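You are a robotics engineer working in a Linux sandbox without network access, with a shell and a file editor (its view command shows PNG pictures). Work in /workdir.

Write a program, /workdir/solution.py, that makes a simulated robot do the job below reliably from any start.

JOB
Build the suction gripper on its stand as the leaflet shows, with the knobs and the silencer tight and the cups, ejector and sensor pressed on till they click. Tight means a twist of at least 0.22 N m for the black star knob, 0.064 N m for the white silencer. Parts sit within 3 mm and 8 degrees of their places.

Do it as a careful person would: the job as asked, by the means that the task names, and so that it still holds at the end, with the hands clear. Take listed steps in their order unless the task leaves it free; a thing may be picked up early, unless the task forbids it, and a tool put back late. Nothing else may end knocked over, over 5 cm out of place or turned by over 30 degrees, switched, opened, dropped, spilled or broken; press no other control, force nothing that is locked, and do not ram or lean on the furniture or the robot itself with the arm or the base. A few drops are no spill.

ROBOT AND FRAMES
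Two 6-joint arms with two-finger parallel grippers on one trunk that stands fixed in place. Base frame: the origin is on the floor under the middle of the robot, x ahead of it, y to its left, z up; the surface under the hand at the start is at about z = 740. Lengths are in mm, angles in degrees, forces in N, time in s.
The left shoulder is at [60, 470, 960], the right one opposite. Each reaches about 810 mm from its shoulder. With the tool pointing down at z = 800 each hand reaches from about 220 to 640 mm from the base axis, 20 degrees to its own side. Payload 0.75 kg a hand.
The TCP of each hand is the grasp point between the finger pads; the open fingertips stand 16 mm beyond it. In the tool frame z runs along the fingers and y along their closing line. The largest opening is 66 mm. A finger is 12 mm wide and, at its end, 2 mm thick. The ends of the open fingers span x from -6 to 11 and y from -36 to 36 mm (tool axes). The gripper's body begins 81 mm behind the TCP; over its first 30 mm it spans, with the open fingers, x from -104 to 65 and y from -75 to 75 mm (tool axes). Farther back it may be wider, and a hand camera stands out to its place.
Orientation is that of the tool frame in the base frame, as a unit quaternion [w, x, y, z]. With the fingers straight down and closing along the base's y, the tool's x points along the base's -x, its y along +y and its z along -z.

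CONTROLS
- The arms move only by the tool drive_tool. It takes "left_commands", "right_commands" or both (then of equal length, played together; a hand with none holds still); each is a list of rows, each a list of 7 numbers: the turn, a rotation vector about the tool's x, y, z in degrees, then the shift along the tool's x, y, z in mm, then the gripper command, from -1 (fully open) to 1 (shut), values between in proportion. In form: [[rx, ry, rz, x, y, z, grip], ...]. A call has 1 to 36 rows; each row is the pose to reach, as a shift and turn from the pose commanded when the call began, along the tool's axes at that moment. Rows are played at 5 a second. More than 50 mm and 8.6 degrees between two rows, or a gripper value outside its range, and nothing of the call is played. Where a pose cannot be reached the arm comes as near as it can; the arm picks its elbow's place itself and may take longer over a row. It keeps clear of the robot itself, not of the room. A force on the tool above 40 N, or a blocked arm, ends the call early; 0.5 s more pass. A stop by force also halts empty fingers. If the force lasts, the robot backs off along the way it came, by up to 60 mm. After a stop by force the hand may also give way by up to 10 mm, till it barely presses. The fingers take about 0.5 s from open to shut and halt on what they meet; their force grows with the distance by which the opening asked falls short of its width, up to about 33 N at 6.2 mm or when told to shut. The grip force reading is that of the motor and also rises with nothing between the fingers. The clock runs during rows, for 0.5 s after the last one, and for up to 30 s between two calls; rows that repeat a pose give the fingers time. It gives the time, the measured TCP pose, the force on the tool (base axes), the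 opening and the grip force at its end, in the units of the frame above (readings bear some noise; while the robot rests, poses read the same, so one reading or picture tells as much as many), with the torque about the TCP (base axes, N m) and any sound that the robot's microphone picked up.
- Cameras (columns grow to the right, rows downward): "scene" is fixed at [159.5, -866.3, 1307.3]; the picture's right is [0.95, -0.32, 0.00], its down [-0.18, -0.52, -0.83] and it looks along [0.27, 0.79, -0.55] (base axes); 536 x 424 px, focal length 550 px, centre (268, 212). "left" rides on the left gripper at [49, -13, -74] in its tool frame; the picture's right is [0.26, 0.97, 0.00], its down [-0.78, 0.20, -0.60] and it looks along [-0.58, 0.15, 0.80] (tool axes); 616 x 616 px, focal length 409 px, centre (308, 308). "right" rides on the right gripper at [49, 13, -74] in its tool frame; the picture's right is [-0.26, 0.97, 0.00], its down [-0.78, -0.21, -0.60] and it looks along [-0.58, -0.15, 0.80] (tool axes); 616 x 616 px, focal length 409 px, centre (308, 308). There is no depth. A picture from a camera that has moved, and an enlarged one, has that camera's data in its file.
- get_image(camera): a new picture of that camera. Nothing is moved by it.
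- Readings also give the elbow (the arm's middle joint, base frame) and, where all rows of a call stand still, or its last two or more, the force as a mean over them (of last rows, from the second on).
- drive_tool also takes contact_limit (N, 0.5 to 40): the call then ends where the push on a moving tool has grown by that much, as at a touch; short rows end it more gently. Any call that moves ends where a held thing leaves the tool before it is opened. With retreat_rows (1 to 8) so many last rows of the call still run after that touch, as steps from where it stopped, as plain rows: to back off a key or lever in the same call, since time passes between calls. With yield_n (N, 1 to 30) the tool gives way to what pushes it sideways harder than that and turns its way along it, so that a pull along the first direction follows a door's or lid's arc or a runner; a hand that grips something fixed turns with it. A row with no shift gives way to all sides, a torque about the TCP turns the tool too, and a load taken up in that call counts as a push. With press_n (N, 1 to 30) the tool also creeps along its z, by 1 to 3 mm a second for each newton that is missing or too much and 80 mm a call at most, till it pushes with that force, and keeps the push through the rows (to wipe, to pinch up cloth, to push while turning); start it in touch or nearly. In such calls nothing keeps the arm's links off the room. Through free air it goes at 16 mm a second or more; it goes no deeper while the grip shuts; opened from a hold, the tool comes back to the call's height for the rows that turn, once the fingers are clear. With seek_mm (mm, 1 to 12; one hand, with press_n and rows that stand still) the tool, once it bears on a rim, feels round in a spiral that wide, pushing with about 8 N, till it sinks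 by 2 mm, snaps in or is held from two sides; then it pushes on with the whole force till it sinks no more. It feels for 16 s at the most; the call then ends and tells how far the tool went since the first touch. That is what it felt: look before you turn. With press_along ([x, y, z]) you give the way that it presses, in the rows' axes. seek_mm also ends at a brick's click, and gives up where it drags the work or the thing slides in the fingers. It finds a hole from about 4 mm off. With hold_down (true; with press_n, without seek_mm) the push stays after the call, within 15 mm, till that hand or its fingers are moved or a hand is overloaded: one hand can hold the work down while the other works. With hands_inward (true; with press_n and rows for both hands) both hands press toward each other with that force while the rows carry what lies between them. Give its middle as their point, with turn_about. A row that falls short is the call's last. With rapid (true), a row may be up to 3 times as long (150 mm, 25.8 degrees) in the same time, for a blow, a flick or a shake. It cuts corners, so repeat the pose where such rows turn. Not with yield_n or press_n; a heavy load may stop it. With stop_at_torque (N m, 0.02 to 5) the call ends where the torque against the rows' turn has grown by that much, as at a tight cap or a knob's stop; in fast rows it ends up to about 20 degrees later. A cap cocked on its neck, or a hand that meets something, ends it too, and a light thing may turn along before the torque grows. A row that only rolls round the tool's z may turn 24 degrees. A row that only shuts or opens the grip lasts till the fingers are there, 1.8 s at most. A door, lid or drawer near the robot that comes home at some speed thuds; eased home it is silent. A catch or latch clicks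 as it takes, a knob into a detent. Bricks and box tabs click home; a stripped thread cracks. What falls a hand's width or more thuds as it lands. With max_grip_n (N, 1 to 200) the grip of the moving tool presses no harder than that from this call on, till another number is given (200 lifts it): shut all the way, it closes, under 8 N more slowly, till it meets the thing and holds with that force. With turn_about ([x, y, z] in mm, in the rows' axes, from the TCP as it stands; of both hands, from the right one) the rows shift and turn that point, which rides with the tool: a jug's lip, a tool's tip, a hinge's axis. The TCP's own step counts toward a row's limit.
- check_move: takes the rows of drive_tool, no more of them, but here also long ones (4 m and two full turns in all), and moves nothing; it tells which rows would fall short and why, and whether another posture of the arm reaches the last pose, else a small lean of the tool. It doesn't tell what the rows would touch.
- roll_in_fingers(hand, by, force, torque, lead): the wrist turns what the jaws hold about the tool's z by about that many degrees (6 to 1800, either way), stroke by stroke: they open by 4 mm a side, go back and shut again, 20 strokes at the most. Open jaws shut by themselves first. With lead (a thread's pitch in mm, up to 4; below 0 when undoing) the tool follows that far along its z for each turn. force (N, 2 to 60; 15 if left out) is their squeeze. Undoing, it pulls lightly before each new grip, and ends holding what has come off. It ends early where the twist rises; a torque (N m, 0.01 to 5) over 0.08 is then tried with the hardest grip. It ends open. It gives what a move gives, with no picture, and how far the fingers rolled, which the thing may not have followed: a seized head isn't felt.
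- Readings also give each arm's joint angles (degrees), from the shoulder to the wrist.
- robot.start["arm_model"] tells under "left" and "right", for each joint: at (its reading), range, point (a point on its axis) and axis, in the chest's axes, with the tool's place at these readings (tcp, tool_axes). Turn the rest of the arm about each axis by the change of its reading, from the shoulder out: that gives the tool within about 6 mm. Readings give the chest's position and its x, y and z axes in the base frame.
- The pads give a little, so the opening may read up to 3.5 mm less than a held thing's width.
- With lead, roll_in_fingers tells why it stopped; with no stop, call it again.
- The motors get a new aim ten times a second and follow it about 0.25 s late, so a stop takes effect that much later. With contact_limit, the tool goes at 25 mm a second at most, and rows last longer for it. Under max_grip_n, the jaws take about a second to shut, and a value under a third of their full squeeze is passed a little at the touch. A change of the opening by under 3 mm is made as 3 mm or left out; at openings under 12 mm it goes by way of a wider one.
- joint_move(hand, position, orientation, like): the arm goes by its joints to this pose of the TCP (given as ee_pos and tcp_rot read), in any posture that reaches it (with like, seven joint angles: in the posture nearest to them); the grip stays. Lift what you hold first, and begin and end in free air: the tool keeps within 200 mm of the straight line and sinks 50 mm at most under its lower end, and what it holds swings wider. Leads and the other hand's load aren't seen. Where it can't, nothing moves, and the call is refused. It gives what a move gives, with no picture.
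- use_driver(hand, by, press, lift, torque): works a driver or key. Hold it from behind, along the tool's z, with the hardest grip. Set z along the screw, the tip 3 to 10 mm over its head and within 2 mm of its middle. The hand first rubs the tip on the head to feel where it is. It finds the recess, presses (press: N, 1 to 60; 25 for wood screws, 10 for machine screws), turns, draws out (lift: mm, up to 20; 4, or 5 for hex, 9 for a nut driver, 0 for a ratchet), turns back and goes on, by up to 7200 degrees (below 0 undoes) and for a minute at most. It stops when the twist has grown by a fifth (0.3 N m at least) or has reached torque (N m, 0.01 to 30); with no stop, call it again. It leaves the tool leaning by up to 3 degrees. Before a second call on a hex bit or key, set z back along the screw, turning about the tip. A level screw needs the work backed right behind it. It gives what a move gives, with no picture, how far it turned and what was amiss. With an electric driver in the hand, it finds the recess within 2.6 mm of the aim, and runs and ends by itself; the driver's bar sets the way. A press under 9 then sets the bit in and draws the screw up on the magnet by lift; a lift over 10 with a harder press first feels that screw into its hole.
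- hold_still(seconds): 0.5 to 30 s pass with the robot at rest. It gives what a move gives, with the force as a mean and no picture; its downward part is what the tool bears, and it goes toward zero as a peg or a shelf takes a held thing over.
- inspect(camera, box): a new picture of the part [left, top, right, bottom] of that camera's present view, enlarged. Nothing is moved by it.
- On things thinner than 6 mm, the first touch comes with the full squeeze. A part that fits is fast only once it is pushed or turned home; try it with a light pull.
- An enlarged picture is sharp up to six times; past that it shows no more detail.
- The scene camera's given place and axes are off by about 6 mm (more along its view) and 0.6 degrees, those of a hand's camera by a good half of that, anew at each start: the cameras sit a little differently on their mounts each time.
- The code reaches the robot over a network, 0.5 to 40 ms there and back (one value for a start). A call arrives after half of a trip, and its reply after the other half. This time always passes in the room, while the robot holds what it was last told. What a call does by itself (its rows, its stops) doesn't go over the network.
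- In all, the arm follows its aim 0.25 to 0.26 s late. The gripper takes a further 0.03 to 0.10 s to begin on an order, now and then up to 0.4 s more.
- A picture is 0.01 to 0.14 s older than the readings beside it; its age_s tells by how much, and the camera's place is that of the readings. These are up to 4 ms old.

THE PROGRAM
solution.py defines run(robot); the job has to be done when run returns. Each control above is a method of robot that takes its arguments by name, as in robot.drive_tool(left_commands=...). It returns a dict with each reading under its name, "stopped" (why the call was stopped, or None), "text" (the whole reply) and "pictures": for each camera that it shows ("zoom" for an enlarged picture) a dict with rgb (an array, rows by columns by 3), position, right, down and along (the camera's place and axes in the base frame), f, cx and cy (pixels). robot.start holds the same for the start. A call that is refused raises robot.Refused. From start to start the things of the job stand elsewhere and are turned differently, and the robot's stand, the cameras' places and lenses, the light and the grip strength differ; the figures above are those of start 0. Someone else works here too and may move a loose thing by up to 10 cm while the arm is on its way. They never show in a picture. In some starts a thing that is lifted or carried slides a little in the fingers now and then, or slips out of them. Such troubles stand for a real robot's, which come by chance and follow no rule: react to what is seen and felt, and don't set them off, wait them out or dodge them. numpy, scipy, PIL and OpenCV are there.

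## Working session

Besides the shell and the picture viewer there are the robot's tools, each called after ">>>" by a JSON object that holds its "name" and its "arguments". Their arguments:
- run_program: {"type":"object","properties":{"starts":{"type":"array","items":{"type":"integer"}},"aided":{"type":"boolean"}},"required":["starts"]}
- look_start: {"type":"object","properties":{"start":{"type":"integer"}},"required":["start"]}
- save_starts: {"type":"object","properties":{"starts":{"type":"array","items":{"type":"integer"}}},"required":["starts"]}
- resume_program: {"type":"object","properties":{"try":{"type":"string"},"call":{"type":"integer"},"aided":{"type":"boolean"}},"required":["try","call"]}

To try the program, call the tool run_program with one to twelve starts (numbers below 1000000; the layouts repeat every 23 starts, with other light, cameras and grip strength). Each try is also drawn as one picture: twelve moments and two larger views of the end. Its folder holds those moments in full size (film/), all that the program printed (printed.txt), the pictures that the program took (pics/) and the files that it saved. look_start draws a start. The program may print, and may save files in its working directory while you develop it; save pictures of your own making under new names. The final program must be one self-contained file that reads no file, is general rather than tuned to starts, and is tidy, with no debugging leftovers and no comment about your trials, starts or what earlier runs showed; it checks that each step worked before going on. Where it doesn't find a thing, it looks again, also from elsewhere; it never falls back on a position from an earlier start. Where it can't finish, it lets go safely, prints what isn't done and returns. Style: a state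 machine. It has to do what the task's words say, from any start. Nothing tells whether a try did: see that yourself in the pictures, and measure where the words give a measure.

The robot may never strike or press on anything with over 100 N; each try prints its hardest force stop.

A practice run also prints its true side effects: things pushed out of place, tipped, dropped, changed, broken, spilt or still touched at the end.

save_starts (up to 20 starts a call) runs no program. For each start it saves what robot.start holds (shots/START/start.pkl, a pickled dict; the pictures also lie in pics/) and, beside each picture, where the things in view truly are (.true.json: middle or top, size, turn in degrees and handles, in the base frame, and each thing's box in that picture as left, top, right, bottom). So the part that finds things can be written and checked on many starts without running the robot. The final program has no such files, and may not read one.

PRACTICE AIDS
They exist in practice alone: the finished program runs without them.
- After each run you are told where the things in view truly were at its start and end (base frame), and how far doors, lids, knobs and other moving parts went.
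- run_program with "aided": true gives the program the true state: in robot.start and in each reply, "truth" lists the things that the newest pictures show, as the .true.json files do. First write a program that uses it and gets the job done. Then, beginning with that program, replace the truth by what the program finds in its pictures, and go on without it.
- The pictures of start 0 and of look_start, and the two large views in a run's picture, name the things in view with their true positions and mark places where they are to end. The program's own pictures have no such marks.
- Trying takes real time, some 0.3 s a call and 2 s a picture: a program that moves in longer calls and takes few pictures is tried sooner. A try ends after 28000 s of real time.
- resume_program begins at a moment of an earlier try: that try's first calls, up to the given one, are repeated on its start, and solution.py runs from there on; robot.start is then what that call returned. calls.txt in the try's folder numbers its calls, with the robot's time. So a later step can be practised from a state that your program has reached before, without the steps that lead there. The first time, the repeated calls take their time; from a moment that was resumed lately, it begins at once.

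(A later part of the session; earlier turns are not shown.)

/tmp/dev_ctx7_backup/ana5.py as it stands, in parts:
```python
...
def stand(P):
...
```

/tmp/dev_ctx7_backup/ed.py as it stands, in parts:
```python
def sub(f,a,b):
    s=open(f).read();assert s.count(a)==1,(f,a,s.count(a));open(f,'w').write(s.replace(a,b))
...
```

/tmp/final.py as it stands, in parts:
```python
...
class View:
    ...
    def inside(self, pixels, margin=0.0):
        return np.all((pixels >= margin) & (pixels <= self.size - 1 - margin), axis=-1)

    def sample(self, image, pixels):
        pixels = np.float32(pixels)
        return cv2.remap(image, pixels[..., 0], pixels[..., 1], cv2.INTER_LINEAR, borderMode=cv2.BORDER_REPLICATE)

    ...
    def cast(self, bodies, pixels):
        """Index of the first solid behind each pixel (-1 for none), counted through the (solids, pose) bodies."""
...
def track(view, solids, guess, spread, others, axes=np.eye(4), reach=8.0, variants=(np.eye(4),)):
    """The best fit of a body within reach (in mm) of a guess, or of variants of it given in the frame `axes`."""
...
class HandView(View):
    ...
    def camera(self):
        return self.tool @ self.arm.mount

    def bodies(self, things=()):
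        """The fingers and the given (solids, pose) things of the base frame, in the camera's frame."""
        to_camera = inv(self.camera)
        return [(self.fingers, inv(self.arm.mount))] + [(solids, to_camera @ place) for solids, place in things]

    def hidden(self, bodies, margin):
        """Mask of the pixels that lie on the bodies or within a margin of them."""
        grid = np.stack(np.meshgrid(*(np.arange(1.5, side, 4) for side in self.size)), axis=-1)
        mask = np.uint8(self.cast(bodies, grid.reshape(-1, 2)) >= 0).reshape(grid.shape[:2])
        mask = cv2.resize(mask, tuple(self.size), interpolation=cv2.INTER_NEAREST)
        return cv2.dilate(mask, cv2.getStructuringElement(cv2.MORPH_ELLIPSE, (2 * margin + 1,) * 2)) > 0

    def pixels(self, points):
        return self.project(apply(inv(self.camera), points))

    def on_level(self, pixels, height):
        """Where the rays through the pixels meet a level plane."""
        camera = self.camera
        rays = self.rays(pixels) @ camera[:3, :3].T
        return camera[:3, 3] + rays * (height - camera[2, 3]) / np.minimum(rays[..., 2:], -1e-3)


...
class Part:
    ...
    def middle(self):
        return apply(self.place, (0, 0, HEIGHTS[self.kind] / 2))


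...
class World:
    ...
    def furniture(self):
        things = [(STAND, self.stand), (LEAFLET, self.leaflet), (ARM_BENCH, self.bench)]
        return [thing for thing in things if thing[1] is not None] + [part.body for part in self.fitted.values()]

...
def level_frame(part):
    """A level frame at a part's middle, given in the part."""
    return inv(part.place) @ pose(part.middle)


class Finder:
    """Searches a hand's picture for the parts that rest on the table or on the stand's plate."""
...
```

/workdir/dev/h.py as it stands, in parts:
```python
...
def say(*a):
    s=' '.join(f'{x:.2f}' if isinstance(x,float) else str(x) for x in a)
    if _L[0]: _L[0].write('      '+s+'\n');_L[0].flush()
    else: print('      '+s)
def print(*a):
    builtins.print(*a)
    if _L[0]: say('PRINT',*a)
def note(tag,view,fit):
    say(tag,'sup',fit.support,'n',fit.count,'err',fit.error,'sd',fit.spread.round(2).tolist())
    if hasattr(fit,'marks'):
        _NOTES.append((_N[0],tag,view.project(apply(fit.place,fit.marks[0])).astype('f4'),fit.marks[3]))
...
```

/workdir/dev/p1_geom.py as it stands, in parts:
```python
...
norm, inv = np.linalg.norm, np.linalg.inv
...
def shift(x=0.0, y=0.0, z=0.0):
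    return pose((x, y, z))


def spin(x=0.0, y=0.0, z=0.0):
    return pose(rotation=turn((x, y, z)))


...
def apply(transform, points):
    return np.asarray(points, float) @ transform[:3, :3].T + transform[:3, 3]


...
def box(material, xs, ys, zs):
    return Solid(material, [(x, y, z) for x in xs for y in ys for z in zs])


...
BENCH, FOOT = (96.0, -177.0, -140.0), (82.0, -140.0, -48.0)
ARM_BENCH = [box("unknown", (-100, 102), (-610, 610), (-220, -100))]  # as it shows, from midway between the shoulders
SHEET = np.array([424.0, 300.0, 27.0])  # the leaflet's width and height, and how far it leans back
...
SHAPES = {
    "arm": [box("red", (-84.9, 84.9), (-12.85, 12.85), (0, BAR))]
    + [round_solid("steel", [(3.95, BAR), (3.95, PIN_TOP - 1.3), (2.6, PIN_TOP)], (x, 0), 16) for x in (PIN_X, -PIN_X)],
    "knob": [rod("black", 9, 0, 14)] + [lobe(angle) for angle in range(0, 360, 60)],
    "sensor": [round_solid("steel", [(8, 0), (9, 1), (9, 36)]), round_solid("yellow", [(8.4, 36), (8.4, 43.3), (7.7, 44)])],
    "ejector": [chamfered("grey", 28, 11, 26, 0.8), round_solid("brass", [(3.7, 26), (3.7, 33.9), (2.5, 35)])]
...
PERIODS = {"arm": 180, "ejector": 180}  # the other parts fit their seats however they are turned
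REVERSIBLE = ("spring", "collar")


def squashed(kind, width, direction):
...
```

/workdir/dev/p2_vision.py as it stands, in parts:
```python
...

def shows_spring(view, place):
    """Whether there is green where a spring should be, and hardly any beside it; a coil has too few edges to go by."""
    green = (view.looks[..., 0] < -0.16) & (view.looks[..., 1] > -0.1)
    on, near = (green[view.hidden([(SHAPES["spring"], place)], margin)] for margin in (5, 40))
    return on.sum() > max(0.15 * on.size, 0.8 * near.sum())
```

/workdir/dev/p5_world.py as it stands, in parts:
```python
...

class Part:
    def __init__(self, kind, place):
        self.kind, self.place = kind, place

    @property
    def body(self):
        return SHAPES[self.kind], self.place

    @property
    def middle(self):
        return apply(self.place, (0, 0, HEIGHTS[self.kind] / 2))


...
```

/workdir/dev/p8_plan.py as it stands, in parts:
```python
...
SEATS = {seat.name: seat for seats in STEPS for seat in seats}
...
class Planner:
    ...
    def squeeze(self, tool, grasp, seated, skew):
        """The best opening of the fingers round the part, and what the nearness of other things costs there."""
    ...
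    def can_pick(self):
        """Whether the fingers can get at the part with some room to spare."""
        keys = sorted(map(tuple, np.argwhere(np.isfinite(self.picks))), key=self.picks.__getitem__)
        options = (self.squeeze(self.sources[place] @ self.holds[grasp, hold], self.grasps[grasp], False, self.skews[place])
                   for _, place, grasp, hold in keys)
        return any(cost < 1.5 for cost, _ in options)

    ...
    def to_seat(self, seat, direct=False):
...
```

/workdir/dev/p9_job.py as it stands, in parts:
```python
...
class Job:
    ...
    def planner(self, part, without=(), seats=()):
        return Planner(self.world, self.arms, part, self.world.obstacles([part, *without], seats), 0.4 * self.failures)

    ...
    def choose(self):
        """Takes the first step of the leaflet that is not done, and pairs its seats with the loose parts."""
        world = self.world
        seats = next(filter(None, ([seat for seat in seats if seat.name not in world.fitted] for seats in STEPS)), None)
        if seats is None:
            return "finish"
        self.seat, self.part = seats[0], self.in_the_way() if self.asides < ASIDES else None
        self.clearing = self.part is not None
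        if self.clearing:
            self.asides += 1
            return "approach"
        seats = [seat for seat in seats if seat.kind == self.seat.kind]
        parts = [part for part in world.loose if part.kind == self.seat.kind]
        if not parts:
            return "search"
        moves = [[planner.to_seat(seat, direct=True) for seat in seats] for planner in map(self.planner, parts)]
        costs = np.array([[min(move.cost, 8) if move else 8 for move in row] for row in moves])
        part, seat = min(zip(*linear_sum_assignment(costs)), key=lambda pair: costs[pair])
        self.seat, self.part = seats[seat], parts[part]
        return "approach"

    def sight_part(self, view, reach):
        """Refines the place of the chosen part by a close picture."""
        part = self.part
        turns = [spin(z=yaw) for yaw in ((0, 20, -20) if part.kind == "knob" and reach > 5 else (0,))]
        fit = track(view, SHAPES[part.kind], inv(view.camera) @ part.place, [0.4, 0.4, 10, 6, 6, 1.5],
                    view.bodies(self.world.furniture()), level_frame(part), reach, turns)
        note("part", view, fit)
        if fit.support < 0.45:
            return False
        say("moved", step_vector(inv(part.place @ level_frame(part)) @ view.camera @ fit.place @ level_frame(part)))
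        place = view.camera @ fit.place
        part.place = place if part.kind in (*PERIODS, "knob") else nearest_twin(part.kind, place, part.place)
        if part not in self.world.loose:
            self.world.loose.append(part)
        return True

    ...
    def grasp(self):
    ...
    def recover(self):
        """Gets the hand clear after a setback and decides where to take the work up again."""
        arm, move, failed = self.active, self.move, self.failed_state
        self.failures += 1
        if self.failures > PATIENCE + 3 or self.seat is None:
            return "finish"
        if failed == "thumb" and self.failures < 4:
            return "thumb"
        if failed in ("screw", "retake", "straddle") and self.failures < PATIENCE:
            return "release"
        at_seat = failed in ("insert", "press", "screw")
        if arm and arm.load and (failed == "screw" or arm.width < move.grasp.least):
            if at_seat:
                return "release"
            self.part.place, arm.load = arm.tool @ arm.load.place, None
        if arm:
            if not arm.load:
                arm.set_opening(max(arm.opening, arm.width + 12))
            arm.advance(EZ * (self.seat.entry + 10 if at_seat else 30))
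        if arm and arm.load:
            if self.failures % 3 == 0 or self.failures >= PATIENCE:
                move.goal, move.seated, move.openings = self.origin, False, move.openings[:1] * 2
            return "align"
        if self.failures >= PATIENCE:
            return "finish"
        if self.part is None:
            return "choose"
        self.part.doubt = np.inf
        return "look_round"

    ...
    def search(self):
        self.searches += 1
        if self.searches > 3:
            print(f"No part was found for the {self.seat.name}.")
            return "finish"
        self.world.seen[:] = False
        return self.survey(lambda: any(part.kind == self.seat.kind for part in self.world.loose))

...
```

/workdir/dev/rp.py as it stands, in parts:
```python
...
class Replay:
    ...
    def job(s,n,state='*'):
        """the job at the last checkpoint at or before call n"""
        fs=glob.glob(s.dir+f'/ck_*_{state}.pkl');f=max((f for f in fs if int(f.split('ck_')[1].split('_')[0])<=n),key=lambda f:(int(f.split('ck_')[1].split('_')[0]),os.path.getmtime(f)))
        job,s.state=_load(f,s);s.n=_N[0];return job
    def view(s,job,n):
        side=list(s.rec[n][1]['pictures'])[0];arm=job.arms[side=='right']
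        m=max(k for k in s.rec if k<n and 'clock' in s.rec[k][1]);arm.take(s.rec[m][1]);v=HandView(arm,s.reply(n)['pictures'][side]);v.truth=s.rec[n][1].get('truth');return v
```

View /workdir/m.png

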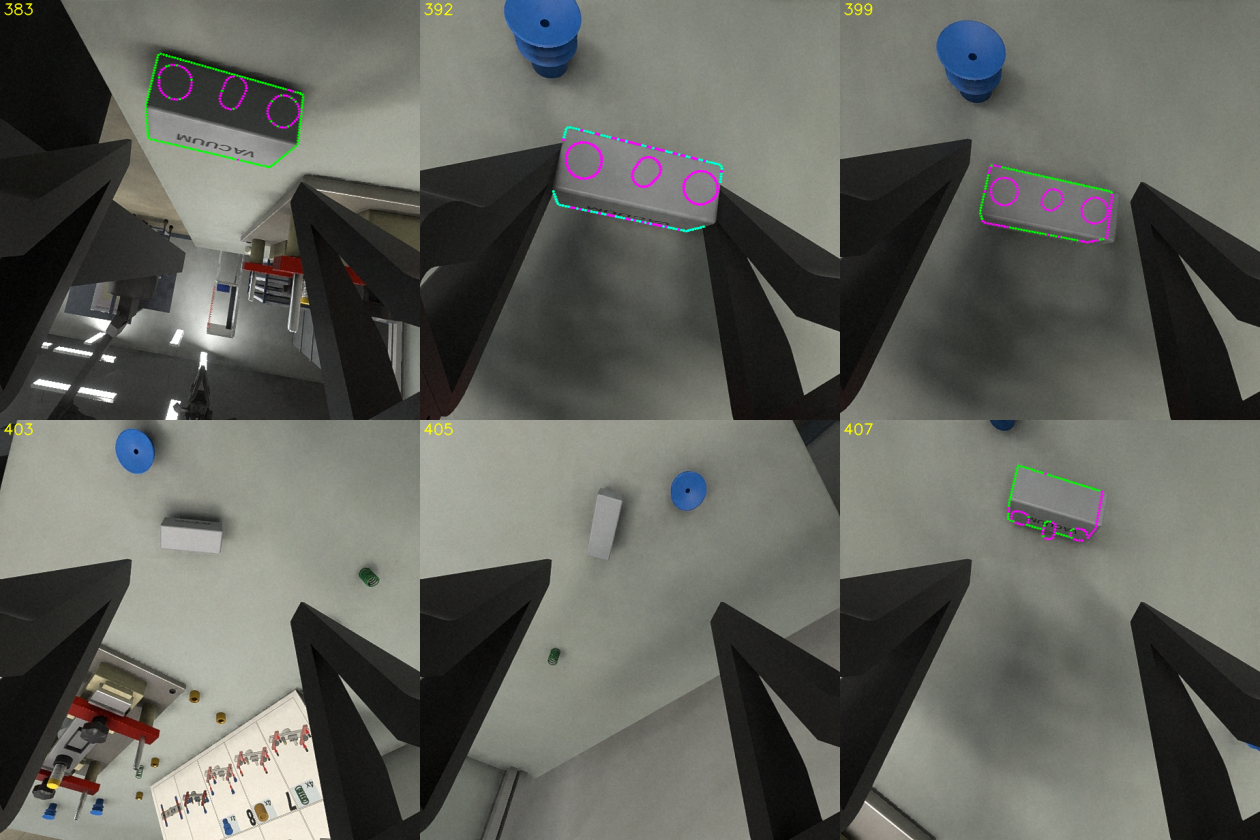

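```bash
cd /workdir/dev; cat > t73.py <<'E'
from rp import *
import dv,re
dv.say=dv.note=lambda *a:None
for d in sorted(glob.glob('/workdir/runs/04[057]_start*')):
    L=open(d+'/log.txt').read().split('\n');R=None;out=[]
    for i,l in enumerate(L):
        m=re.match(r'(approach|grasp) ejector @(\d+)',l)
        if not m: continue
        n=next((int(x.split()[0]) for x in L[i+1:i+8] if ' pic ' in x),None)
        if n is None or any(x and x[0]!=' ' for x in L[i+1:i+1+[k for k,x in enumerate(L[i+1:i+8]) if ' pic ' in x][0]]): continue
        R=R or Replay(d);job=R.job(int(m.group(2)),m.group(1));part=job.part
        if part.kind!='ejector' or part.place[2,2]>0.5: continue
        v=R.view(job,n);s=[]
        for place in(part.place,part.place@shift(z=26)@spin(y=180)):
            p=Part('ejector',place)
            f=track(v,SHAPES['ejector'],inv(v.camera)@place,[0.4,0.4,10,6,6,1.5],v.bodies(job.world.furniture()),level_frame(p),10. if m.group(1)[0]=='a' else 5.)
            s.append(f'{f.support:.2f}')
        out.append(f'{m.group(1)[0]}{n}:'+'/'.join(s))
    print(d.split('/')[-1],*out)
E
python3 t73.py 2>&1 | tail -40
```

```text
040_start2 a349:0.61/0.46 g351:0.85/0.52 a365:0.58/0.39 g367:0.78/0.56 a381:0.59/0.40 g383:0.83/0.56
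040_start3 a376:0.92/0.82 g378:0.89/0.64
040_start4 a409:0.97/0.92 g411:0.89/0.93
040_start5 a375:0.92/0.87 g377:0.75/0.54
040_start6 a418:0.85/0.63 g420:0.83/0.66 a441:0.94/0.86 g443:0.85/0.64
040_start7 a386:0.95/0.88 g388:0.86/0.86
040_start8 a427:0.87/0.80 g429:0.83/0.64
040_start9 a364:0.91/0.76 g366:0.79/0.62
045_start10 a364:0.63/0.34 g366:0.89/0.57
045_start14 a420:0.90/0.73 g422:0.91/0.65
045_start16 a424:0.95/0.91 g426:0.88/0.90
045_start17 a449:0.94/0.77 g451:0.88/0.57
045_start19 a441:0.86/0.75 g443:0.80/0.60
045_start23 a428:0.83/0.48 g430:0.72/0.43 a449:0.87/0.87 g451:0.82/0.67
045_start24 a487:0.93/0.72 g489:0.87/0.61
045_start27 a420:0.90/0.86 g422:0.87/0.63
045_start38 a399:0.78/0.59 g401:0.75/0.44 a421:0.85/0.69 g423:0.77/0.52
045_start41 a363:0.54/0.33 g365:0.63/0.41 a381:0.80/0.82 g383:0.70/0.62
Traceback (most recent call last):
  File "/workdir/dev/t73.py", line 11, in <module>
    R=R or Replay(d);job=R.job(int(m.group(2)),m.group(1));part=job.part
                         ~~~~~^^^^^^^^^^^^^^^^^^^^^^^^^^^^
  File "/workdir/dev/rp.py", line 21, in job
    job,s.state=_load(f,s);s.n=_N[0];return job
                ~~~~~^^^^^
  File "h.py", line 46, in _load
    u=_U(open(path,'rb'));u.robot=robot;job,state,_N[0]=u.load();job.troubles=(Setback,robot.Refused,ValueError,IndexError)
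                                                        ~~~~~~^^
AttributeError: Can't get attribute 'Refused' on <module '__main__' from '/workdir/dev/t73.py'>
```

```bash
cd /workdir; grep -n "ejector" runs/047_start28/log.txt | head; cd dev; cat > t74.py <<'E'
from rp import *
import dv
dv.say=dv.note=lambda *a:None
R=Replay('047_start28')
import re
n=int(re.search(r'approach ejector @(\d+)',open(R.dir+'/log.txt').read()).group(1))
job=R.job(n,'approach');p=job.part
print(p.kind,p.middle,p.place[:3,:3].T,p.doubt,p.support)
for q in job.world.loose:
    if norm(q.middle-p.middle)<200: print(q.kind,q.middle)
pl=job.planner(p)
print('picks',np.isfinite(pl.picks).sum(),pl.can_pick())
for k in sorted(map(tuple,np.argwhere(np.isfinite(pl.picks))),key=pl.picks.__getitem__)[:40]:
    g=pl.grasps[k[2]];print(k,g.lean,g.width,pl.picks[k].round(1),pl.squeeze(pl.sources[k[1]]@pl.holds[k[2],k[3]],g,False,pl.skews[k[1]]))
print([t for t in R.start['truth'] if 'ejector' in t['name']])
E
python3 t74.py
```

```text
729:approach ejector @394
730:      PRINT ejector, approach: no grasp is within reach
731:recover ejector @394
734:look_round ejector @396
740:choose ejector @401
741:approach ejector @401
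742:      PRINT ejector, approach: no grasp is within reach
743:recover ejector @401
746:look_round ejector @403
751:choose ejector @407Traceback (most recent call last):
  File "/workdir/dev/t74.py", line 7, in <module>
    job=R.job(n,'approach');p=job.part
  File "/workdir/dev/rp.py", line 21, in job
    job,s.state=_load(f,s);s.n=_N[0];return job
                ~~~~~^^^^^
  File "h.py", line 46, in _load
    u=_U(open(path,'rb'));u.robot=robot;job,state,_N[0]=u.load();job.troubles=(Setback,robot.Refused,ValueError,IndexError)
                                                        ~~~~~~^^
AttributeError: Can't get attribute 'Refused' on <module '__main__' from '/workdir/dev/t74.py'>
```

```bash
cd /workdir/dev; cat >> rp.py <<'E'
sys.modules['__main__'].Refused=Replay.Refused
E
python3 t74.py; sed -i 's/04\[057\]/047/' t73.py; python3 t73.py; python3 vn.py 047_start35 s=420 381 >/dev/null; cp ../m.png ../m2.png
```

```text
ejector [ 169.39 -390.93  750.99] [[-0. -1.  0.]
 [-0.  0.  1.]
 [-1.  0. -0.]] 1103.9574965334023 0.55
cup [ 282.89 -254.86  754.26]
cup [ 354.7  -356.34  754.32]
ejector [ 169.39 -390.93  750.99]
ejector [ 169.72 -326.5   751.  ]
picks 0 False
[{'name': 'grey vacuum ejector', 'centre': [286.0, 544.0, 751.0], 'size': [56.0, 22.0, 35.0], 'yaw': -3.0, 'tilt': 90, 'foot_top_z': [740.0, 762.0]}]
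047_start16 a371:0.97/0.95 g373:0.86/0.90
047_start17 a433:0.95/0.80 g435:0.75/0.53
047_start19 a425:0.81/0.81 g427:0.87/0.64
047_start25 a383:0.56/0.35 g385:0.83/0.58
047_start26 a372:0.78/0.64 g375:0.84/0.57
047_start28
047_start29 a412:0.83/0.75 g414:0.80/0.69 a435:0.95/0.86 g437:0.92/0.72
047_start30 a436:0.95/0.89 g438:0.90/0.91
047_start32 a381:0.95/0.89 g383:0.77/0.56
047_start34 a396:0.90/0.81 g398:0.83/0.59
047_start35 a381:0.58/0.85 g383:0.65/0.98 a407:0.54/0.71
047_start36 a395:0.88/0.80 g397:0.77/0.59
```

```bash
cd /workdir/dev; cat > t75.py <<'E'
from rp import *
import dv
dv.say=dv.note=lambda *a:None
R=Replay('047_start28')
job=R.job(394,'approach')
for p in job.world.loose: print(p.kind,p.middle.round(),round(p.doubt),round(p.support,2),round(p.match,2),round(p.shown,2))
ims=[]
for n,(k,r) in R.rec.items():
    if k=='get_image' and n<420:
        v=R.view(job,n);px=v.pixels([(169,-391,751),(170,-326,751)])
        if v.inside(px,5).any() and apply(inv(v.camera),(169,-391,751))[2]>50:
            f=[p for p in Finder(v,job.world).search() if p.kind=='ejector']
            print(n,[(p.middle.round(),round(p.doubt),round(p.support,2),round(p.match,2)) for p in f])
            if f:
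                im=v.rgb.copy()
                for p in f:
                    for s in SHAPES['ejector']: cv2.polylines(im,[cv2.convexHull(np.int32(v.pixels(apply(p.place,s.corners))))],True,(255,0,255),1)
                ims.append(im)
Image.fromarray(np.hstack(ims[:3])).resize((460*len(ims[:3]),460)).save('../m.png')
E
python3 t75.py
```

```text
silencer [ 569. -220.  750.] 281 0.97 0.5 1.0
collar [546. 233. 746.] 260 0.98 0.71 1.0
collar [524.  79. 746.] 494 1.0 0.73 0.93
collar [ 482. -139.  746.] 472 1.0 0.64 1.0
spring [487. 301. 751.] 519 0.56 0.78 1.0
spring [560. 287. 751.] 717 1.0 0.75 1.0
collar [463. 461. 746.] 315 1.0 0.64 1.0
spring [409. 483. 751.] 376 0.85 0.87 1.0
cup [ 283. -255.  754.] 499 1.0 0.73 1.0
cup [ 355. -356.  754.] 400 1.0 0.83 1.0
spring [ 492. -334.  751.] 456 1.0 0.82 1.0
ejector [ 169. -391.  751.] 1104 0.55 0.6 0.72
ejector [171.  21. 751.] 1392 0.58 0.46 0.76
ejector [ 170. -327.  751.] 1058 0.53 0.43 0.74
ejector [171. -55. 751.] 1348 0.51 0.35 0.75
cup [386. 533. 754.] 419 1.0 0.81 1.0
cup [503. 521. 754.] 399 1.0 0.78 1.0
ejector [292. 543. 751.] 574 0.73 0.57 1.0
6 []
35 []
37 [(array([ 169., -391.,  751.]), 1104, 0.55, np.float32(0.6)), (array([171.,  21., 751.]), 1392, 0.58, np.float32(0.46)), (array([ 170., -327.,  751.]), 1058, 0.53, np.float32(0.43)), (array([171., -55., 751.]), 1348, 0.51, np.float32(0.35))]
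39 []
46 []
48 [(array([292., 543., 751.]), 574, 0.73, np.float32(0.57))]
50 []
399 []
401 [(array([ 170., -441.,  751.]), 609, 0.55, np.float32(0.37)), (array([ 171., -378.,  751.]), 743, 0.52, np.float32(0.34))]
405 []
407 [(array([ 169., -430.,  751.]), 642, 0.56, np.float32(0.41)), (array([171., -79., 751.]), 2171, 0.48, np.float32(0.52)), (array([ 170., -192.,  751.]), 1391, 0.51, np.float32(0.42)), (array([ 169., -365.,  751.]), 762, 0.55, np.float32(0.34))]
411 []
413 []
```

View /workdir/m.png

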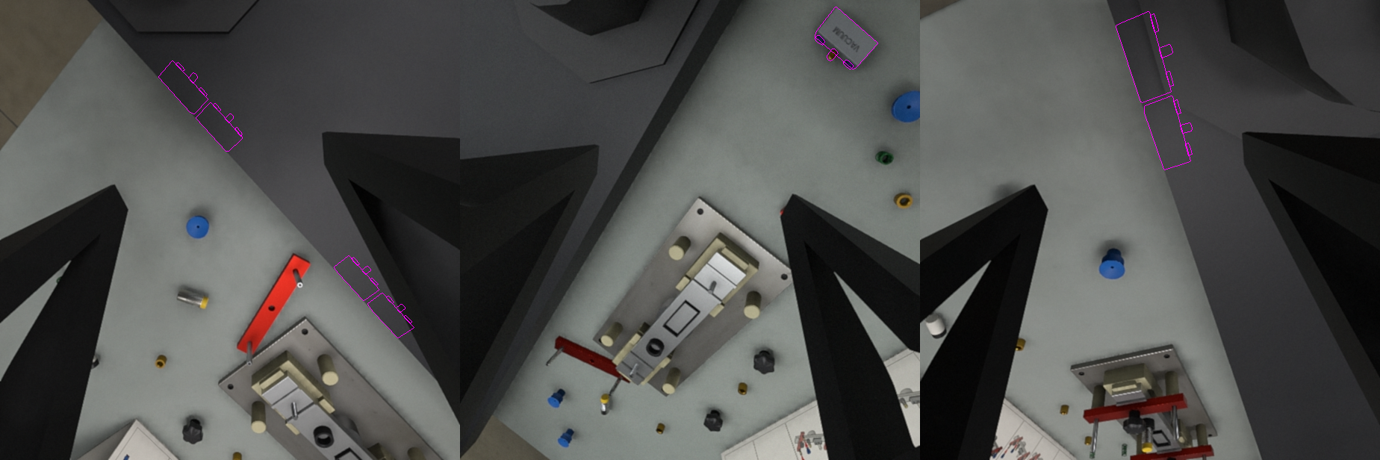

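```bash
cd /workdir/dev; cat > t76.py <<'E'
from rp import *
import dv
dv.say=dv.note=lambda *a:None
R=Replay('047_start28')
job=R.job(394,'approach')
print(job.world.bench[:3,3],[a.chain.shoulder for a in job.arms])
ims=[]
for n,pts in((37,[(130,45),(250,170),(400,330)]),(48,[(75,310),(190,140),(262,30)]),(401,[(195,30),(235,160),(290,330)])):
    v=R.view(job,n);px=np.array(pts)*616/460
    print(n,v.camera[:3,3].round(),[v.on_level(px,z)[:,:2].round().tolist() for z in(740,783,820)])
    im=v.rgb.copy();m=v.hidden(v.bodies([(ARM_BENCH,job.world.bench)])[1:],0);im[m,0]=120;ims.append(im)
Image.fromarray(np.hstack(ims[:3])).resize((400*3,400)).save('../m.png')
E
python3 t76.py
```

```text
[ 60.   0. 960.] [array([ 60., 470., 960.]), array([  60., -470.,  960.])]
37 [ 158. -273. 1154.] [[[187.0, -477.0], [182.0, -262.0], [180.0, 56.0]], [[184.0, -456.0], [180.0, -263.0], [178.0, 22.0]], [[181.0, -438.0], [178.0, -264.0], [176.0, -7.0]]]
48 [ 286.  457. 1152.] [[[137.0, -97.0], [164.0, 329.0], [172.0, 487.0]], [[152.0, -39.0], [177.0, 342.0], [184.0, 484.0]], [[166.0, 11.0], [188.0, 354.0], [194.0, 481.0]]]
401 [ 165. -474. 1027.] [[[191.0, -467.0], [195.0, -353.0], [203.0, -61.0]], [[187.0, -468.0], [191.0, -371.0], [197.0, -123.0]], [[184.0, -469.0], [187.0, -387.0], [192.0, -176.0]]]
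```

View /workdir/m.png

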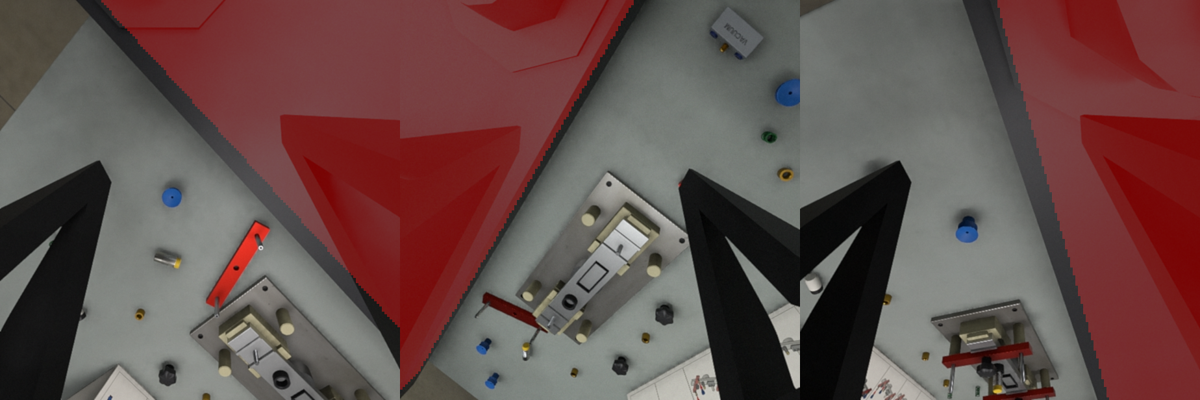

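```bash
cd /workdir/dev; cat > t77.py <<'E'
from rp import *
import dv
dv.say=dv.note=lambda *a:None
xs=np.arange(100,240,1.);ys=np.arange(-500,501,20.)
for d in sorted(glob.glob('/workdir/runs/04[57]_start*')):
    R=Replay(d);job=R.job(130,'choose');n0=min(int(f.split('ck_')[1].split('_')[0]) for f in glob.glob(d+'/ck_*'));out=[]
    for n,(k,r) in R.rec.items():
        if k=='get_image' and n<=n0:
            v=R.view(job,n)
            if v.camera[0,3]>330: continue
            g=np.stack(np.broadcast_arrays(xs[None],ys[:,None],830.),-1);px=v.pixels(g);L=v.sample(v.looks[...,2],px)
            ok=v.inside(px,3).all(1)&(v.sample(np.uint8(v.hidden(v.bodies(),6)),px).max(1)==0)&(apply(inv(v.camera),g)[...,2].min(1)>50)
            dl=L[:,4:]-L[:,:-4];ok&=dl.max(1)>0.15
            if ok.sum()>=5: out.append(f'{v.camera[0,3]:.0f}:{np.median(xs[2+dl[ok].argmax(1)]):.0f}')
    print(d.split('/')[-1],np.round(R.start['chest position']),round(job.world.stand[0,3]),*out)
E
python3 t77.py
```

```text
045_start10 [ -0.   0. 960.] 352 278:191 193:176
045_start14 [ -0.   0. 960.] 397
045_start16 [  0.   0. 960.] 398
045_start17 [  0.  -0. 960.] 453 282:195
045_start19 [ -0.  -0. 960.] 398 275:218
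045_start23 [  0.  -0. 960.] 401 279:215
045_start24 [  0.  -0. 960.] 449 286:195
045_start27 [ -0.   0. 960.] 344 287:190
045_start38 [ -0.  -0. 960.] 350
045_start41 [ -0.  -0. 960.] 401
047_start16 [  0.   0. 960.] 398
047_start17 [  0.  -0. 960.] 452
047_start19 [ -0.  -0. 960.] 398 275:218
047_start25 [  0.   0. 960.] 396 245:209 288:215
047_start26 [  0.  -0. 960.] 399 287:204
047_start28 [  0.  -0. 960.] 354 278:182 262:194
047_start29 [  0.  -0. 960.] 347 278:189
047_start30 [ -0.   0. 960.] 349 280:178
047_start32 [ -0.   0. 960.] 349 255:186
047_start34 [  0.  -0. 960.] 350 278:193 290:194
047_start35 [  0.   0. 960.] 400 289:219
047_start36 [  0.   0. 960.] 403 286:210
```

```bash
cd /workdir/dev; cat > t78.py <<'E'
from rp import *
import dv,re
dv.say=dv.note=lambda *a:None
def ports(view,place):
    on=view.hidden([(SHAPES['ejector'][1:],place)],0)
    pixels=np.argwhere(on)[::4,::-1].astype(float)
    if not len(pixels): return 0.,0
    pixels=pixels[view.cast([(SHAPES['ejector'],place)],pixels)>0]
    if not len(pixels): return 0.,0
    t=abs(view.sample(view.looks,pixels[None])[0,:,1])
    return (t>0.3).mean(),len(pixels)*4*(place[2,3]/view.f)**2
for d in sorted(glob.glob('/workdir/runs/04[57]_start*')):
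    L=open(d+'/log.txt').read().split('\n');R=None;out=[]
    for i,l in enumerate(L):
        m=re.match(r'(approach|grasp) ejector @(\d+)',l)
        if not m: continue
        n=next((int(x.split()[0]) for x in L[i+1:i+8] if ' pic ' in x),None)
        if n is None or any(x and x[0]!=' ' for x in L[i+1:i+1+[k for k,x in enumerate(L[i+1:i+8]) if ' pic ' in x][0]]): continue
        R=R or Replay(d);job=R.job(int(m.group(2)),m.group(1));part=job.part
        if part.kind!='ejector' or part.place[2,2]>0.5: continue
        v=R.view(job,n)
        f=track(v,SHAPES['ejector'],inv(v.camera)@part.place,[0.4,0.4,10,6,6,1.5],v.bodies(job.world.furniture()),level_frame(part),10. if m.group(1)[0]=='a' else 5.)
        out.append(f'{m.group(1)[0]}{n}:'+'/'.join('%.2f(%d)'%ports(v,p) for p in(f.place,f.place@shift(z=26)@spin(y=180))))
    print(d.split('/')[-1][4:],*out)
E
python3 t78.py 2>&1 | tail -40
```

```text
start10 a364:0.70(62)/0.00(152) g366:0.84(127)/0.00(67)
start14 a420:0.90(182)/0.00(27) g422:0.76(125)/0.00(80)
start16 a424:0.99(334)/0.00(0) g426:0.97(478)/0.00(0)
start17 a449:0.91(201)/0.00(25) g451:0.70(131)/0.00(67)
start19 a441:0.75(211)/0.00(15) g443:0.81(138)/0.00(55)
start23 a428:0.54(50)/0.00(196) g430:0.76(21)/0.00(248) a449:0.94(232)/0.00(8) g451:0.66(176)/0.00(28)
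start24 a487:0.84(185)/0.00(32) g489:0.81(122)/0.00(76)
start27 a420:0.72(226)/0.00(10) g422:0.67(161)/0.00(35)
start38 a399:0.65(86)/0.00(129) g401:0.75(60)/0.00(142) a421:0.92(223)/0.00(12) g423:0.72(161)/0.00(38)
start41 a363:0.53(54)/0.00(199) g365:0.79(14)/0.00(257) a381:0.94(236)/0.00(7) g383:0.66(172)/0.00(32)
start16 a371:0.98(339)/0.00(0) g373:0.96(492)/0.00(0)
start17 a433:0.94(193)/0.00(25) g435:0.76(128)/0.00(67)
start19 a425:0.73(211)/0.00(15) g427:0.78(135)/0.00(58)
start25 a383:0.75(58)/0.00(192) g385:0.83(126)/0.00(70)
start26 a372:0.72(182)/0.00(45) g375:0.79(123)/0.00(71)
start28
start29 a412:0.79(203)/0.00(42) g414:0.91(252)/0.00(14) a435:0.97(223)/0.00(9) g437:0.73(164)/0.00(42)
start30 a436:0.97(337)/0.00(0) g438:0.97(472)/0.00(0)
start32 a381:0.67(195)/0.00(20) g383:0.76(146)/0.00(45)
start34 a396:0.90(200)/0.00(21) g398:0.81(124)/0.00(74)
start35 a381:0.00(341)/0.00(0) g383:0.00(443)/0.00(0) a407:0.00(208)/0.00(19)
start36 a395:0.81(230)/0.00(9) g397:0.75(156)/0.00(43)
```

```bash
cd /workdir/dev; python3 - <<'E'
from ed import *
sub('p2_vision.py','''def shows_spring(view, place):''','''def is_reversed(view, place, others):
    """Whether the colours of an ejector's ports show on the opposite side of its grey body."""
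    def evidence(place):
        pixels = np.argwhere(view.hidden([(SHAPES["ejector"][1:], place)], 0))
        rows, columns = pixels[np.isin(view.cast([(SHAPES["ejector"], place), *others], pixels[:, ::-1]), (1, 2, 3))].T
        return np.sum((abs(view.looks[rows, columns, 1]) > 0.3) - 0.25)

    return evidence(place @ REVERSAL) > evidence(place) + 20


def shows_spring(view, place):''')
sub('p1_geom.py','''REVERSIBLE = ("spring", "collar")
''','''REVERSIBLE = ("spring", "collar")
REVERSAL = shift(z=26) @ spin(y=180)  # turns the ejector's body over into its own place
''')
sub('p1_geom.py','''ARM_BENCH = [box("unknown", (-100, 102), (-610, 610), (-220, -100))]  # as it shows, from midway between the shoulders''',
'''# The bench as it shows in pictures, from midway between the shoulders.
ARM_BENCH = [box("unknown", (-100, 102), (-610, 610), (-220, -100)), box("unknown", (-100, 122), (-610, 610), (-177, -140))]''')
sub('p9_job.py','''        fit = track(view, SHAPES[part.kind], inv(view.camera) @ part.place, [0.4, 0.4, 10, 6, 6, 1.5],
                    view.bodies(self.world.furniture()), level_frame(part), reach, turns)
        note("part", view, fit)
''','''        others = view.bodies(self.world.furniture())
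        fit = track(view, SHAPES[part.kind], inv(view.camera) @ part.place, [0.4, 0.4, 10, 6, 6, 1.5],
                    others, level_frame(part), reach, turns)
        note("part", view, fit)
        if part.kind == "ejector" and is_reversed(view, fit.place, others):
            say("REVERSED")
            part.place = view.camera @ fit.place @ REVERSAL
            return reach > 5 and self.sight_part(view, 5.0)
''')
sub('p5_world.py','''class Part:
    def __init__''','''class Part:
    setbacks = 0  # how often it could not be taken; something else may have been mistaken for it

    def __init__''')
sub('p9_job.py','''        parts = [part for part in world.loose if part.kind == self.seat.kind]
        if not parts:
            return "search"
''','''        parts = [part for part in world.loose if part.kind == self.seat.kind and part.setbacks < 3 + 2 * self.searches]
        if not parts:
            return "search"
''')
sub('p9_job.py','''        part, seat = min(zip(*linear''','''        costs = costs + [[2 * part.setbacks + np.clip(part.doubt / 300 - 2.5, 0, 3)] for part in parts]
        part, seat = min(zip(*linear''')
sub('p9_job.py','''        self.part.doubt = np.inf
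''','''        self.part.doubt, self.part.setbacks = np.inf, self.part.setbacks + 1
''')
sub('p9_job.py','''any(part.kind == self.seat.kind for part in self.world.loose))''','''any(part.kind == self.seat.kind and not part.setbacks for part in self.world.loose))''')
E
cat > t79.py <<'E'
from rp import *
import dv,re
dv.say=dv.note=lambda *a:None
R=Replay('047_start35');job=R.job(377,'approach');v=R.view(job,381);print(job.part.place[:3,2]);print(job.sight_part(v,10.),job.part.place[:3,2],job.part.middle)
R=Replay('047_start28');job=R.job(394,'approach')
for n in(37,401,407): print([(p.kind,p.middle.round()) for p in Finder(R.view(job,n),job.world).search() if p.middle[0]<220])
for run in('047_start32','045_start10','047_start30','045_start27','047_start34','047_start29','047_start28'):
    R=Replay(run);n0=min(int(f.split('ck_')[1].split('_')[0]) for f in glob.glob(R.dir+'/ck_*'));job=R.job(n0,'choose')
    print(run,[(p.kind,p.middle[:2].round().tolist(),round(p.doubt)) for p in job.world.loose if p.middle[0]<250])
    for p in job.world.loose:
        if p.middle[0]<250:
            pl=job.planner(p);m=pl.to_seat(next(s for s in SEATS.values() if s.kind==p.kind));print('   ',p.kind,pl.can_pick(),m and (m.grasp.lean,m.cost))
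    seen=collections.Counter() if 0 else []
    for n,(k,r) in R.rec.items():
        if k=='get_image' and n<=n0: seen+=[(p.kind,*p.middle[:2].round().tolist()) for p in Finder(R.view(job,n),job.world).search() if p.middle[0]<235]
    print('    seen',seen)
E
python3 t79.py
```

```text
[ 0.19  0.98 -0.  ]
True [-0.18 -0.98  0.  ] [255.04 224.44 750.33]
[]
[]
[]
047_start32 [('spring', [236.0, -113.0], 456), ('spring', [218.0, 247.0], 530), ('collar', [180.0, -414.0], 626)]
    spring True (np.int64(-22), np.float32(2.3971486))
    spring True (np.int64(-8), np.float32(0.45746088))
    collar True (np.int64(38), np.float32(4.887006))
    seen [('spring', 219.0, 247.0), ('collar', 178.0, -412.0), ('spring', 218.0, 245.0), ('spring', 218.0, 247.0)]
045_start10 []
    seen []
047_start30 [('cup', [248.0, 176.0], 377), ('collar', [242.0, 346.0], 421)]
    cup True (np.int64(0), np.float32(0.049398422))
    collar True (np.int64(4), np.float32(0.058770895))
    seen []
045_start27 [('cup', [243.0, 18.0], 316), ('cup', [247.0, -121.0], 772), ('collar', [192.0, -214.0], 582), ('collar', [228.0, 314.0], 454)]
    cup True (np.int64(0), np.float32(0.06068778))
    cup True (np.int64(15), np.float32(1.8649354))
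    collar True (np.int64(30), np.float32(6.2845078))
    collar True (np.int64(8), np.float32(0.20455575))
    seen [('collar', 196.0, -214.0), ('collar', 227.0, 316.0), ('collar', 228.0, 314.0), ('collar', 192.0, -214.0), ('collar', 228.0, 314.0), ('collar', 227.0, 313.0)]
047_start34 [('collar', [243.0, 25.0], 452), ('sensor', [230.0, -101.0], 658)]
    collar True (np.int64(0), np.float32(0.35045385))
    sensor True (np.int64(110), np.float32(9.437801))
    seen [('sensor', 229.0, -100.0), ('sensor', 229.0, -101.0), ('sensor', 230.0, -101.0), ('sensor', 227.0, -99.0)]
047_start29 [('sensor', [213.0, -95.0], 558), ('cup', [248.0, -248.0], 483), ('cup', [249.0, 186.0], 500)]
    sensor True (np.int64(-138), np.float32(9.353705))
    cup True (np.int64(38), np.float32(8.533827))
    cup True (np.int64(4), np.float32(0.4412179))
    seen [('sensor', 213.0, -95.0), ('sensor', 212.0, -95.0), ('sensor', 212.0, -94.0), ('sensor', 213.0, -95.0), ('sensor', 210.0, -95.0)]
047_start28 [('ejector', [169.0, -391.0], 1104), ('ejector', [171.0, 21.0], 1392), ('ejector', [170.0, -327.0], 1058), ('ejector', [171.0, -55.0], 1348)]
    ejector False None
    ejector False None
    ejector False None
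    ejector False None
    seen []
```

```bash
cd /workdir; awk '/^grasp right star/{f=1} /^screw right/{f=0} f' runs/047_start30/log.txt | grep -v "^  [0-9]* [0-9]*s \|drift\|base\|stand" | cut -c1-140 | head -60
```

```text
grasp right star knob @209
      move right lean -15 w 34 [48.0, 48.0] pad [2.5 0.  6.5] cost 3.45 seated False at [481.6 -15.8 751.5]
  211 pic r
      part sup 0.85 n 91 err 0.36 sd [0.36, 0.37, 0.64, 0.13, 0.19, 0.28]
      moved [-0.   0.   0.1 -0.4 -0.4  0.3]
      closed 32.80 [ 0.1 -0.2 -0.3  0.2 -1.4  1.8]
align right star knob @217
  219 pic r
      load sup 0.94 n 90 err 0.40 sd [0.5, 0.47, 0.59, 0.12, 0.09, 0.22]
      in hand [-0.1  1.   0.3  0.7  0.1 -2. ]
      OFFSET [-1.3  5.  14.9] [1.2 1.3 0. ]
set_down right star knob @219
      down miss [-0.6  0.4 -2.2]
release right star knob @223
check_spot right star knob @226
  227 pic r
      part sup 0.86 n 90 err 0.45 sd [0.38, 0.37, 0.69, 0.25, 0.09, 0.31]
      moved [ 0.   0.1 -0.4 -0.1  0.4 -2.9]
approach right star knob @227
  229 pic r
      part sup 0.76 n 52 err 0.24 sd [0.4, 0.4, 1.06, 0.3, 0.18, 0.9]
      moved [ 0.  -0.   0.   0.3 -0.1 -0.8]
grasp right star knob @229
      move right lean 0 w 34 [48.0, 42.0] pad [0.  0.  6.5] cost 0.01 seated True at [ 530.  -439.9  750.3]
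  231 pic r
      part sup 0.70 n 71 err 0.30 sd [0.39, 0.39, 0.66, 0.22, 0.1, 0.37]
      moved [ 0.   0.  -0.1  0.   0.2 -0.4]
      closed 32.80 [-0.1 -0.4  0.1 -1.6  0.9  0.5]
align right star knob @236
  238 pic r
      load0 sup 0.40 n 35 err 0.66 sd [0.67, 1.34, 0.99, 0.25, 0.18, 0.53]
      load sup 0.40 n 35 err 0.66 sd [0.67, 1.34, 0.99, 0.25, 0.18, 0.53]
      in hand [ 0.1  0.1 -0.7  2.7 -0.2  0.8]
      PRINT right star knob, align: the part does not show in the fingers
recover right star knob @238
align right star knob @239
  241 pic r
      load0 sup 0.34 n 32 err 0.73 sd [0.67, 1.34, 0.99, 0.26, 0.18, 0.54]
      load sup 0.44 n 41 err 0.65 sd [0.91, 2.37, 0.85, 0.23, 0.15, 0.49]
      in hand [ 0.  -3.1  0.1  2.7 -0.3  2.2]
      PRINT right star knob, align: the part does not show in the fingers
recover right star knob @241
align right star knob @242
  244 pic r
      load0 sup 0.46 n 42 err 0.61 sd [0.65, 1.27, 0.82, 0.23, 0.15, 0.46]
      load sup 0.46 n 42 err 0.61 sd [0.65, 1.27, 0.82, 0.23, 0.15, 0.46]
      in hand [ 0.1  0.1 -0.3  2.3 -0.3  1.4]
      PRINT right star knob, align: the part does not show in the fingers
recover right star knob @244
align right star knob @245
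  247 pic r
      load0 sup 0.34 n 33 err 0.67 sd [0.66, 1.33, 1.04, 0.37, 0.22, 0.58]
      load sup 0.34 n 33 err 0.67 sd [0.66, 1.33, 1.04, 0.37, 0.22, 0.58]
      in hand [ 0.   0.2 -0.3  2.4 -0.   1.3]
      OFFSET [ 0.3  1.1 18.4] [0.5 0.1 0. ]
set_down right star knob @247
      down miss [0.  1.7 0.1]
release right star knob @250
check_spot right star knob @253
  254 pic r
```

```bash
cd /workdir; awk '/^grasp second left cup/{f=1} /^release second left cup/{f=0} f' runs/047_start30/log.txt | grep "^[a-z]\|OFFSET\|pic\|move\|PRINT" | sed 's/  */ /g' | awk '/pic/{printf "%s ",$1;next}{print}' | cut -c1-110 | head -50;  awk '/^grasp second right spring/{f=1} /^release second right spring/{f=0} f' runs/047_start34/log.txt | grep "^[a-z]\|OFFSET\|pic\|move\|PRINT" | sed 's/  */ /g' | awk '/pic/{printf "%s ",$1;next}{print}' | cut -c1-110 | head -40
```

```text
grasp second left cup @788
 move left lean 0 w 30 [44.0, 38.0] pad [2.5 0. 6.5] cost 0.01 seated True at [548.7 294.5 753.2]
790  moved [-0. -0.1 0.9 -0. -0.1 -0.1]
align second left cup @796
798  OFFSET [-1.2 2.3 32.4] [-0.2 -0.9 0. ]
801  OFFSET [ 0.2 0.3 19.5] [-0.1 -0.5 0. ]
insert second left cup @801
803  OFFSET [-0. -0.8 10.1] [-0.4 -0.7 0. ]
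805  OFFSET [ 0.4 -0.9 9.9] [-0.6 -0.8 0. ]
align second left cup @806
808  OFFSET [-3.1 2.4 32.5] [-0.9 -1.2 0. ]
811  OFFSET [-0.1 1.1 21.6] [-0. -0.1 0. ]
insert second left cup @811
813  OFFSET [-0.5 -0.4 10.5] [-0.3 -0.1 0. ]
815  OFFSET [-5.6 4.8 8.7] [10.2 10.2 -0.2]
align second left cup @816
818  OFFSET [-5.9 9.2 41.6] [10.1 8.7 -0.1]
820  OFFSET [ 1.1 0.8 17. ] [ 0.3 -0.2 -0. ]
insert second left cup @820
822  OFFSET [ 3.3 -1.2 15.9] [ 0.3 -0.7 0. ]
824  OFFSET [ 4.4 -3.4 11.3] [-0.2 -1.3 0. ]
align second left cup @825
827  OFFSET [-4.9 6.5 42.6] [11. 8.7 -0.1]
830  OFFSET [-1.9 -0.6 18.3] [ 0.4 -0.3 0. ]
insert second left cup @830
832  OFFSET [ 1.2 -3.7 16. ] [-0.5 -1.1 0. ]
834  OFFSET [ 2.7 -5.8 6.7] [-0.2 -1. 0. ]
align second left cup @835
837  OFFSET [-6.1 5.8 41.6] [12. 8.7 -0.2]
839  OFFSET [ 0.9 1.2 17.7] [ 0.6 -0. -0. ]
insert second left cup @839
841  OFFSET [ 3.7 -1.7 15. ] [-0.3 -0.6 0. ]
align second left cup @842
844  OFFSET [-6.1 6.2 43.1] [12.8 9.5 -0.2]
848  OFFSET [-0.7 1. 16.4] [ 0.6 0.5 -0. ]
insert second left cup @848
850  OFFSET [ 0.8 -0.8 15.5] [ 0.2 0.4 -0. ]
852  OFFSET [ 3.3 -2.9 14.6] [-0.5 0.1 0. ]
 PRINT second left cup, insert: the part does not go on
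recover second left cup @852
align second left cup @853
855  OFFSET [-5.4 5.9 42.4] [14.1 10.6 -0.2]
858  OFFSET [ 0.1 1.1 17.4] [ 0.6 0.6 -0. ]
insert second left cup @858
860  OFFSET [ 5.1 -4.3 12.1] [-1.5 -1.1 0. ]
align second left cup @861
863  OFFSET [-4.1 3.4 39.5] [13. 10. -0.2]
869  OFFSET [-1.1 -0.1 15.8] [ 0.2 0.1 -0. ]
insert second left cup @869
871  OFFSET [-0.4 -1.4 7.2] [ 0.1 0. -0. ]
grasp second right spring @618
 move right lean -4 w 13 [27.0, 21.0] pad [2.5 0. 7.5] cost 0.11 seated True at [ 403.3 -337.2 751.1]
620  moved [-0. -0.1 1.9 0.2 0. -0.5]
align second right spring @625
627  OFFSET [-0.6 -6. 60.7] [-1.2 -0.4 0. ]
630  OFFSET [ 0.7 -0.6 52.9] [-0.4 0.3 0. ]
insert second right spring @630
632  OFFSET [ 1.3 1. 47.9] [ 0. 0.2 -0. ]
634  OFFSET [ 0.9 1.9 48.8] [ 0.1 0.2 -0. ]
align second right spring @635
637  OFFSET [ 0.3 -7.7 63.2] [-2. 0.9 0. ]
641  OFFSET [-1.6 -0.4 52.9] [-0.3 -0.1 0. ]
643  OFFSET [-1.3 -0.4 53.1] [-0.4 -0.1 0. ]
insert second right spring @643
645  OFFSET [-1.4 1.1 50.5] [-0.4 0.1 0. ]
647  OFFSET [-1.5 1.9 51.1] [-0.2 0.1 0. ]
align second right spring @648
650  OFFSET [-4.9 -5.7 67.5] [-2.9 1.1 0. ]
653  OFFSET [ 0.3 -0.6 52.9] [-3.6 2. 0. ]
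insert second right spring @653
655  OFFSET [ 0.6 2.4 49.5] [-2.8 1.7 0. ]
657  OFFSET [ 1. 3.8 49.5] [-2.6 1.5 0. ]
align second right spring @658
660  OFFSET [-2.1 -7.4 67.6] [-6.9 2.7 0. ]
662  OFFSET [-1.5 -1. 53.1] [-0.6 0.2 0. ]
664  OFFSET [ 0.1 -1.4 50.8] [-0.2 0.2 0. ]
insert second right spring @664
666  OFFSET [-0. 1.7 49. ] [ 0.7 0.1 -0. ]
668  OFFSET [ 0.6 2.7 49. ] [ 0.9 0.1 -0. ]
align second right spring @669
671  OFFSET [-3.6 -6.8 67.6] [-7.2 2.7 0. ]
673  OFFSET [-1.1 -1. 52. ] [-0.2 0.5 0. ]
insert second right spring @673
675  OFFSET [ 0.4 1.1 49.4] [ 0.4 0. -0. ]
677  OFFSET [ 1.1 2. 49.1] [ 0.6 0.1 -0. ]
align second right spring @678
680  OFFSET [ 0.8 -7.6 69.7] [-7.6 2.8 0. ]
684  OFFSET [-1.8 -0.9 52.6] [-0.4 0. 0. ]
686  OFFSET [ 0.1 -1.5 52.3] [-0.3 -0.3 0. ]
insert second right spring @686
```

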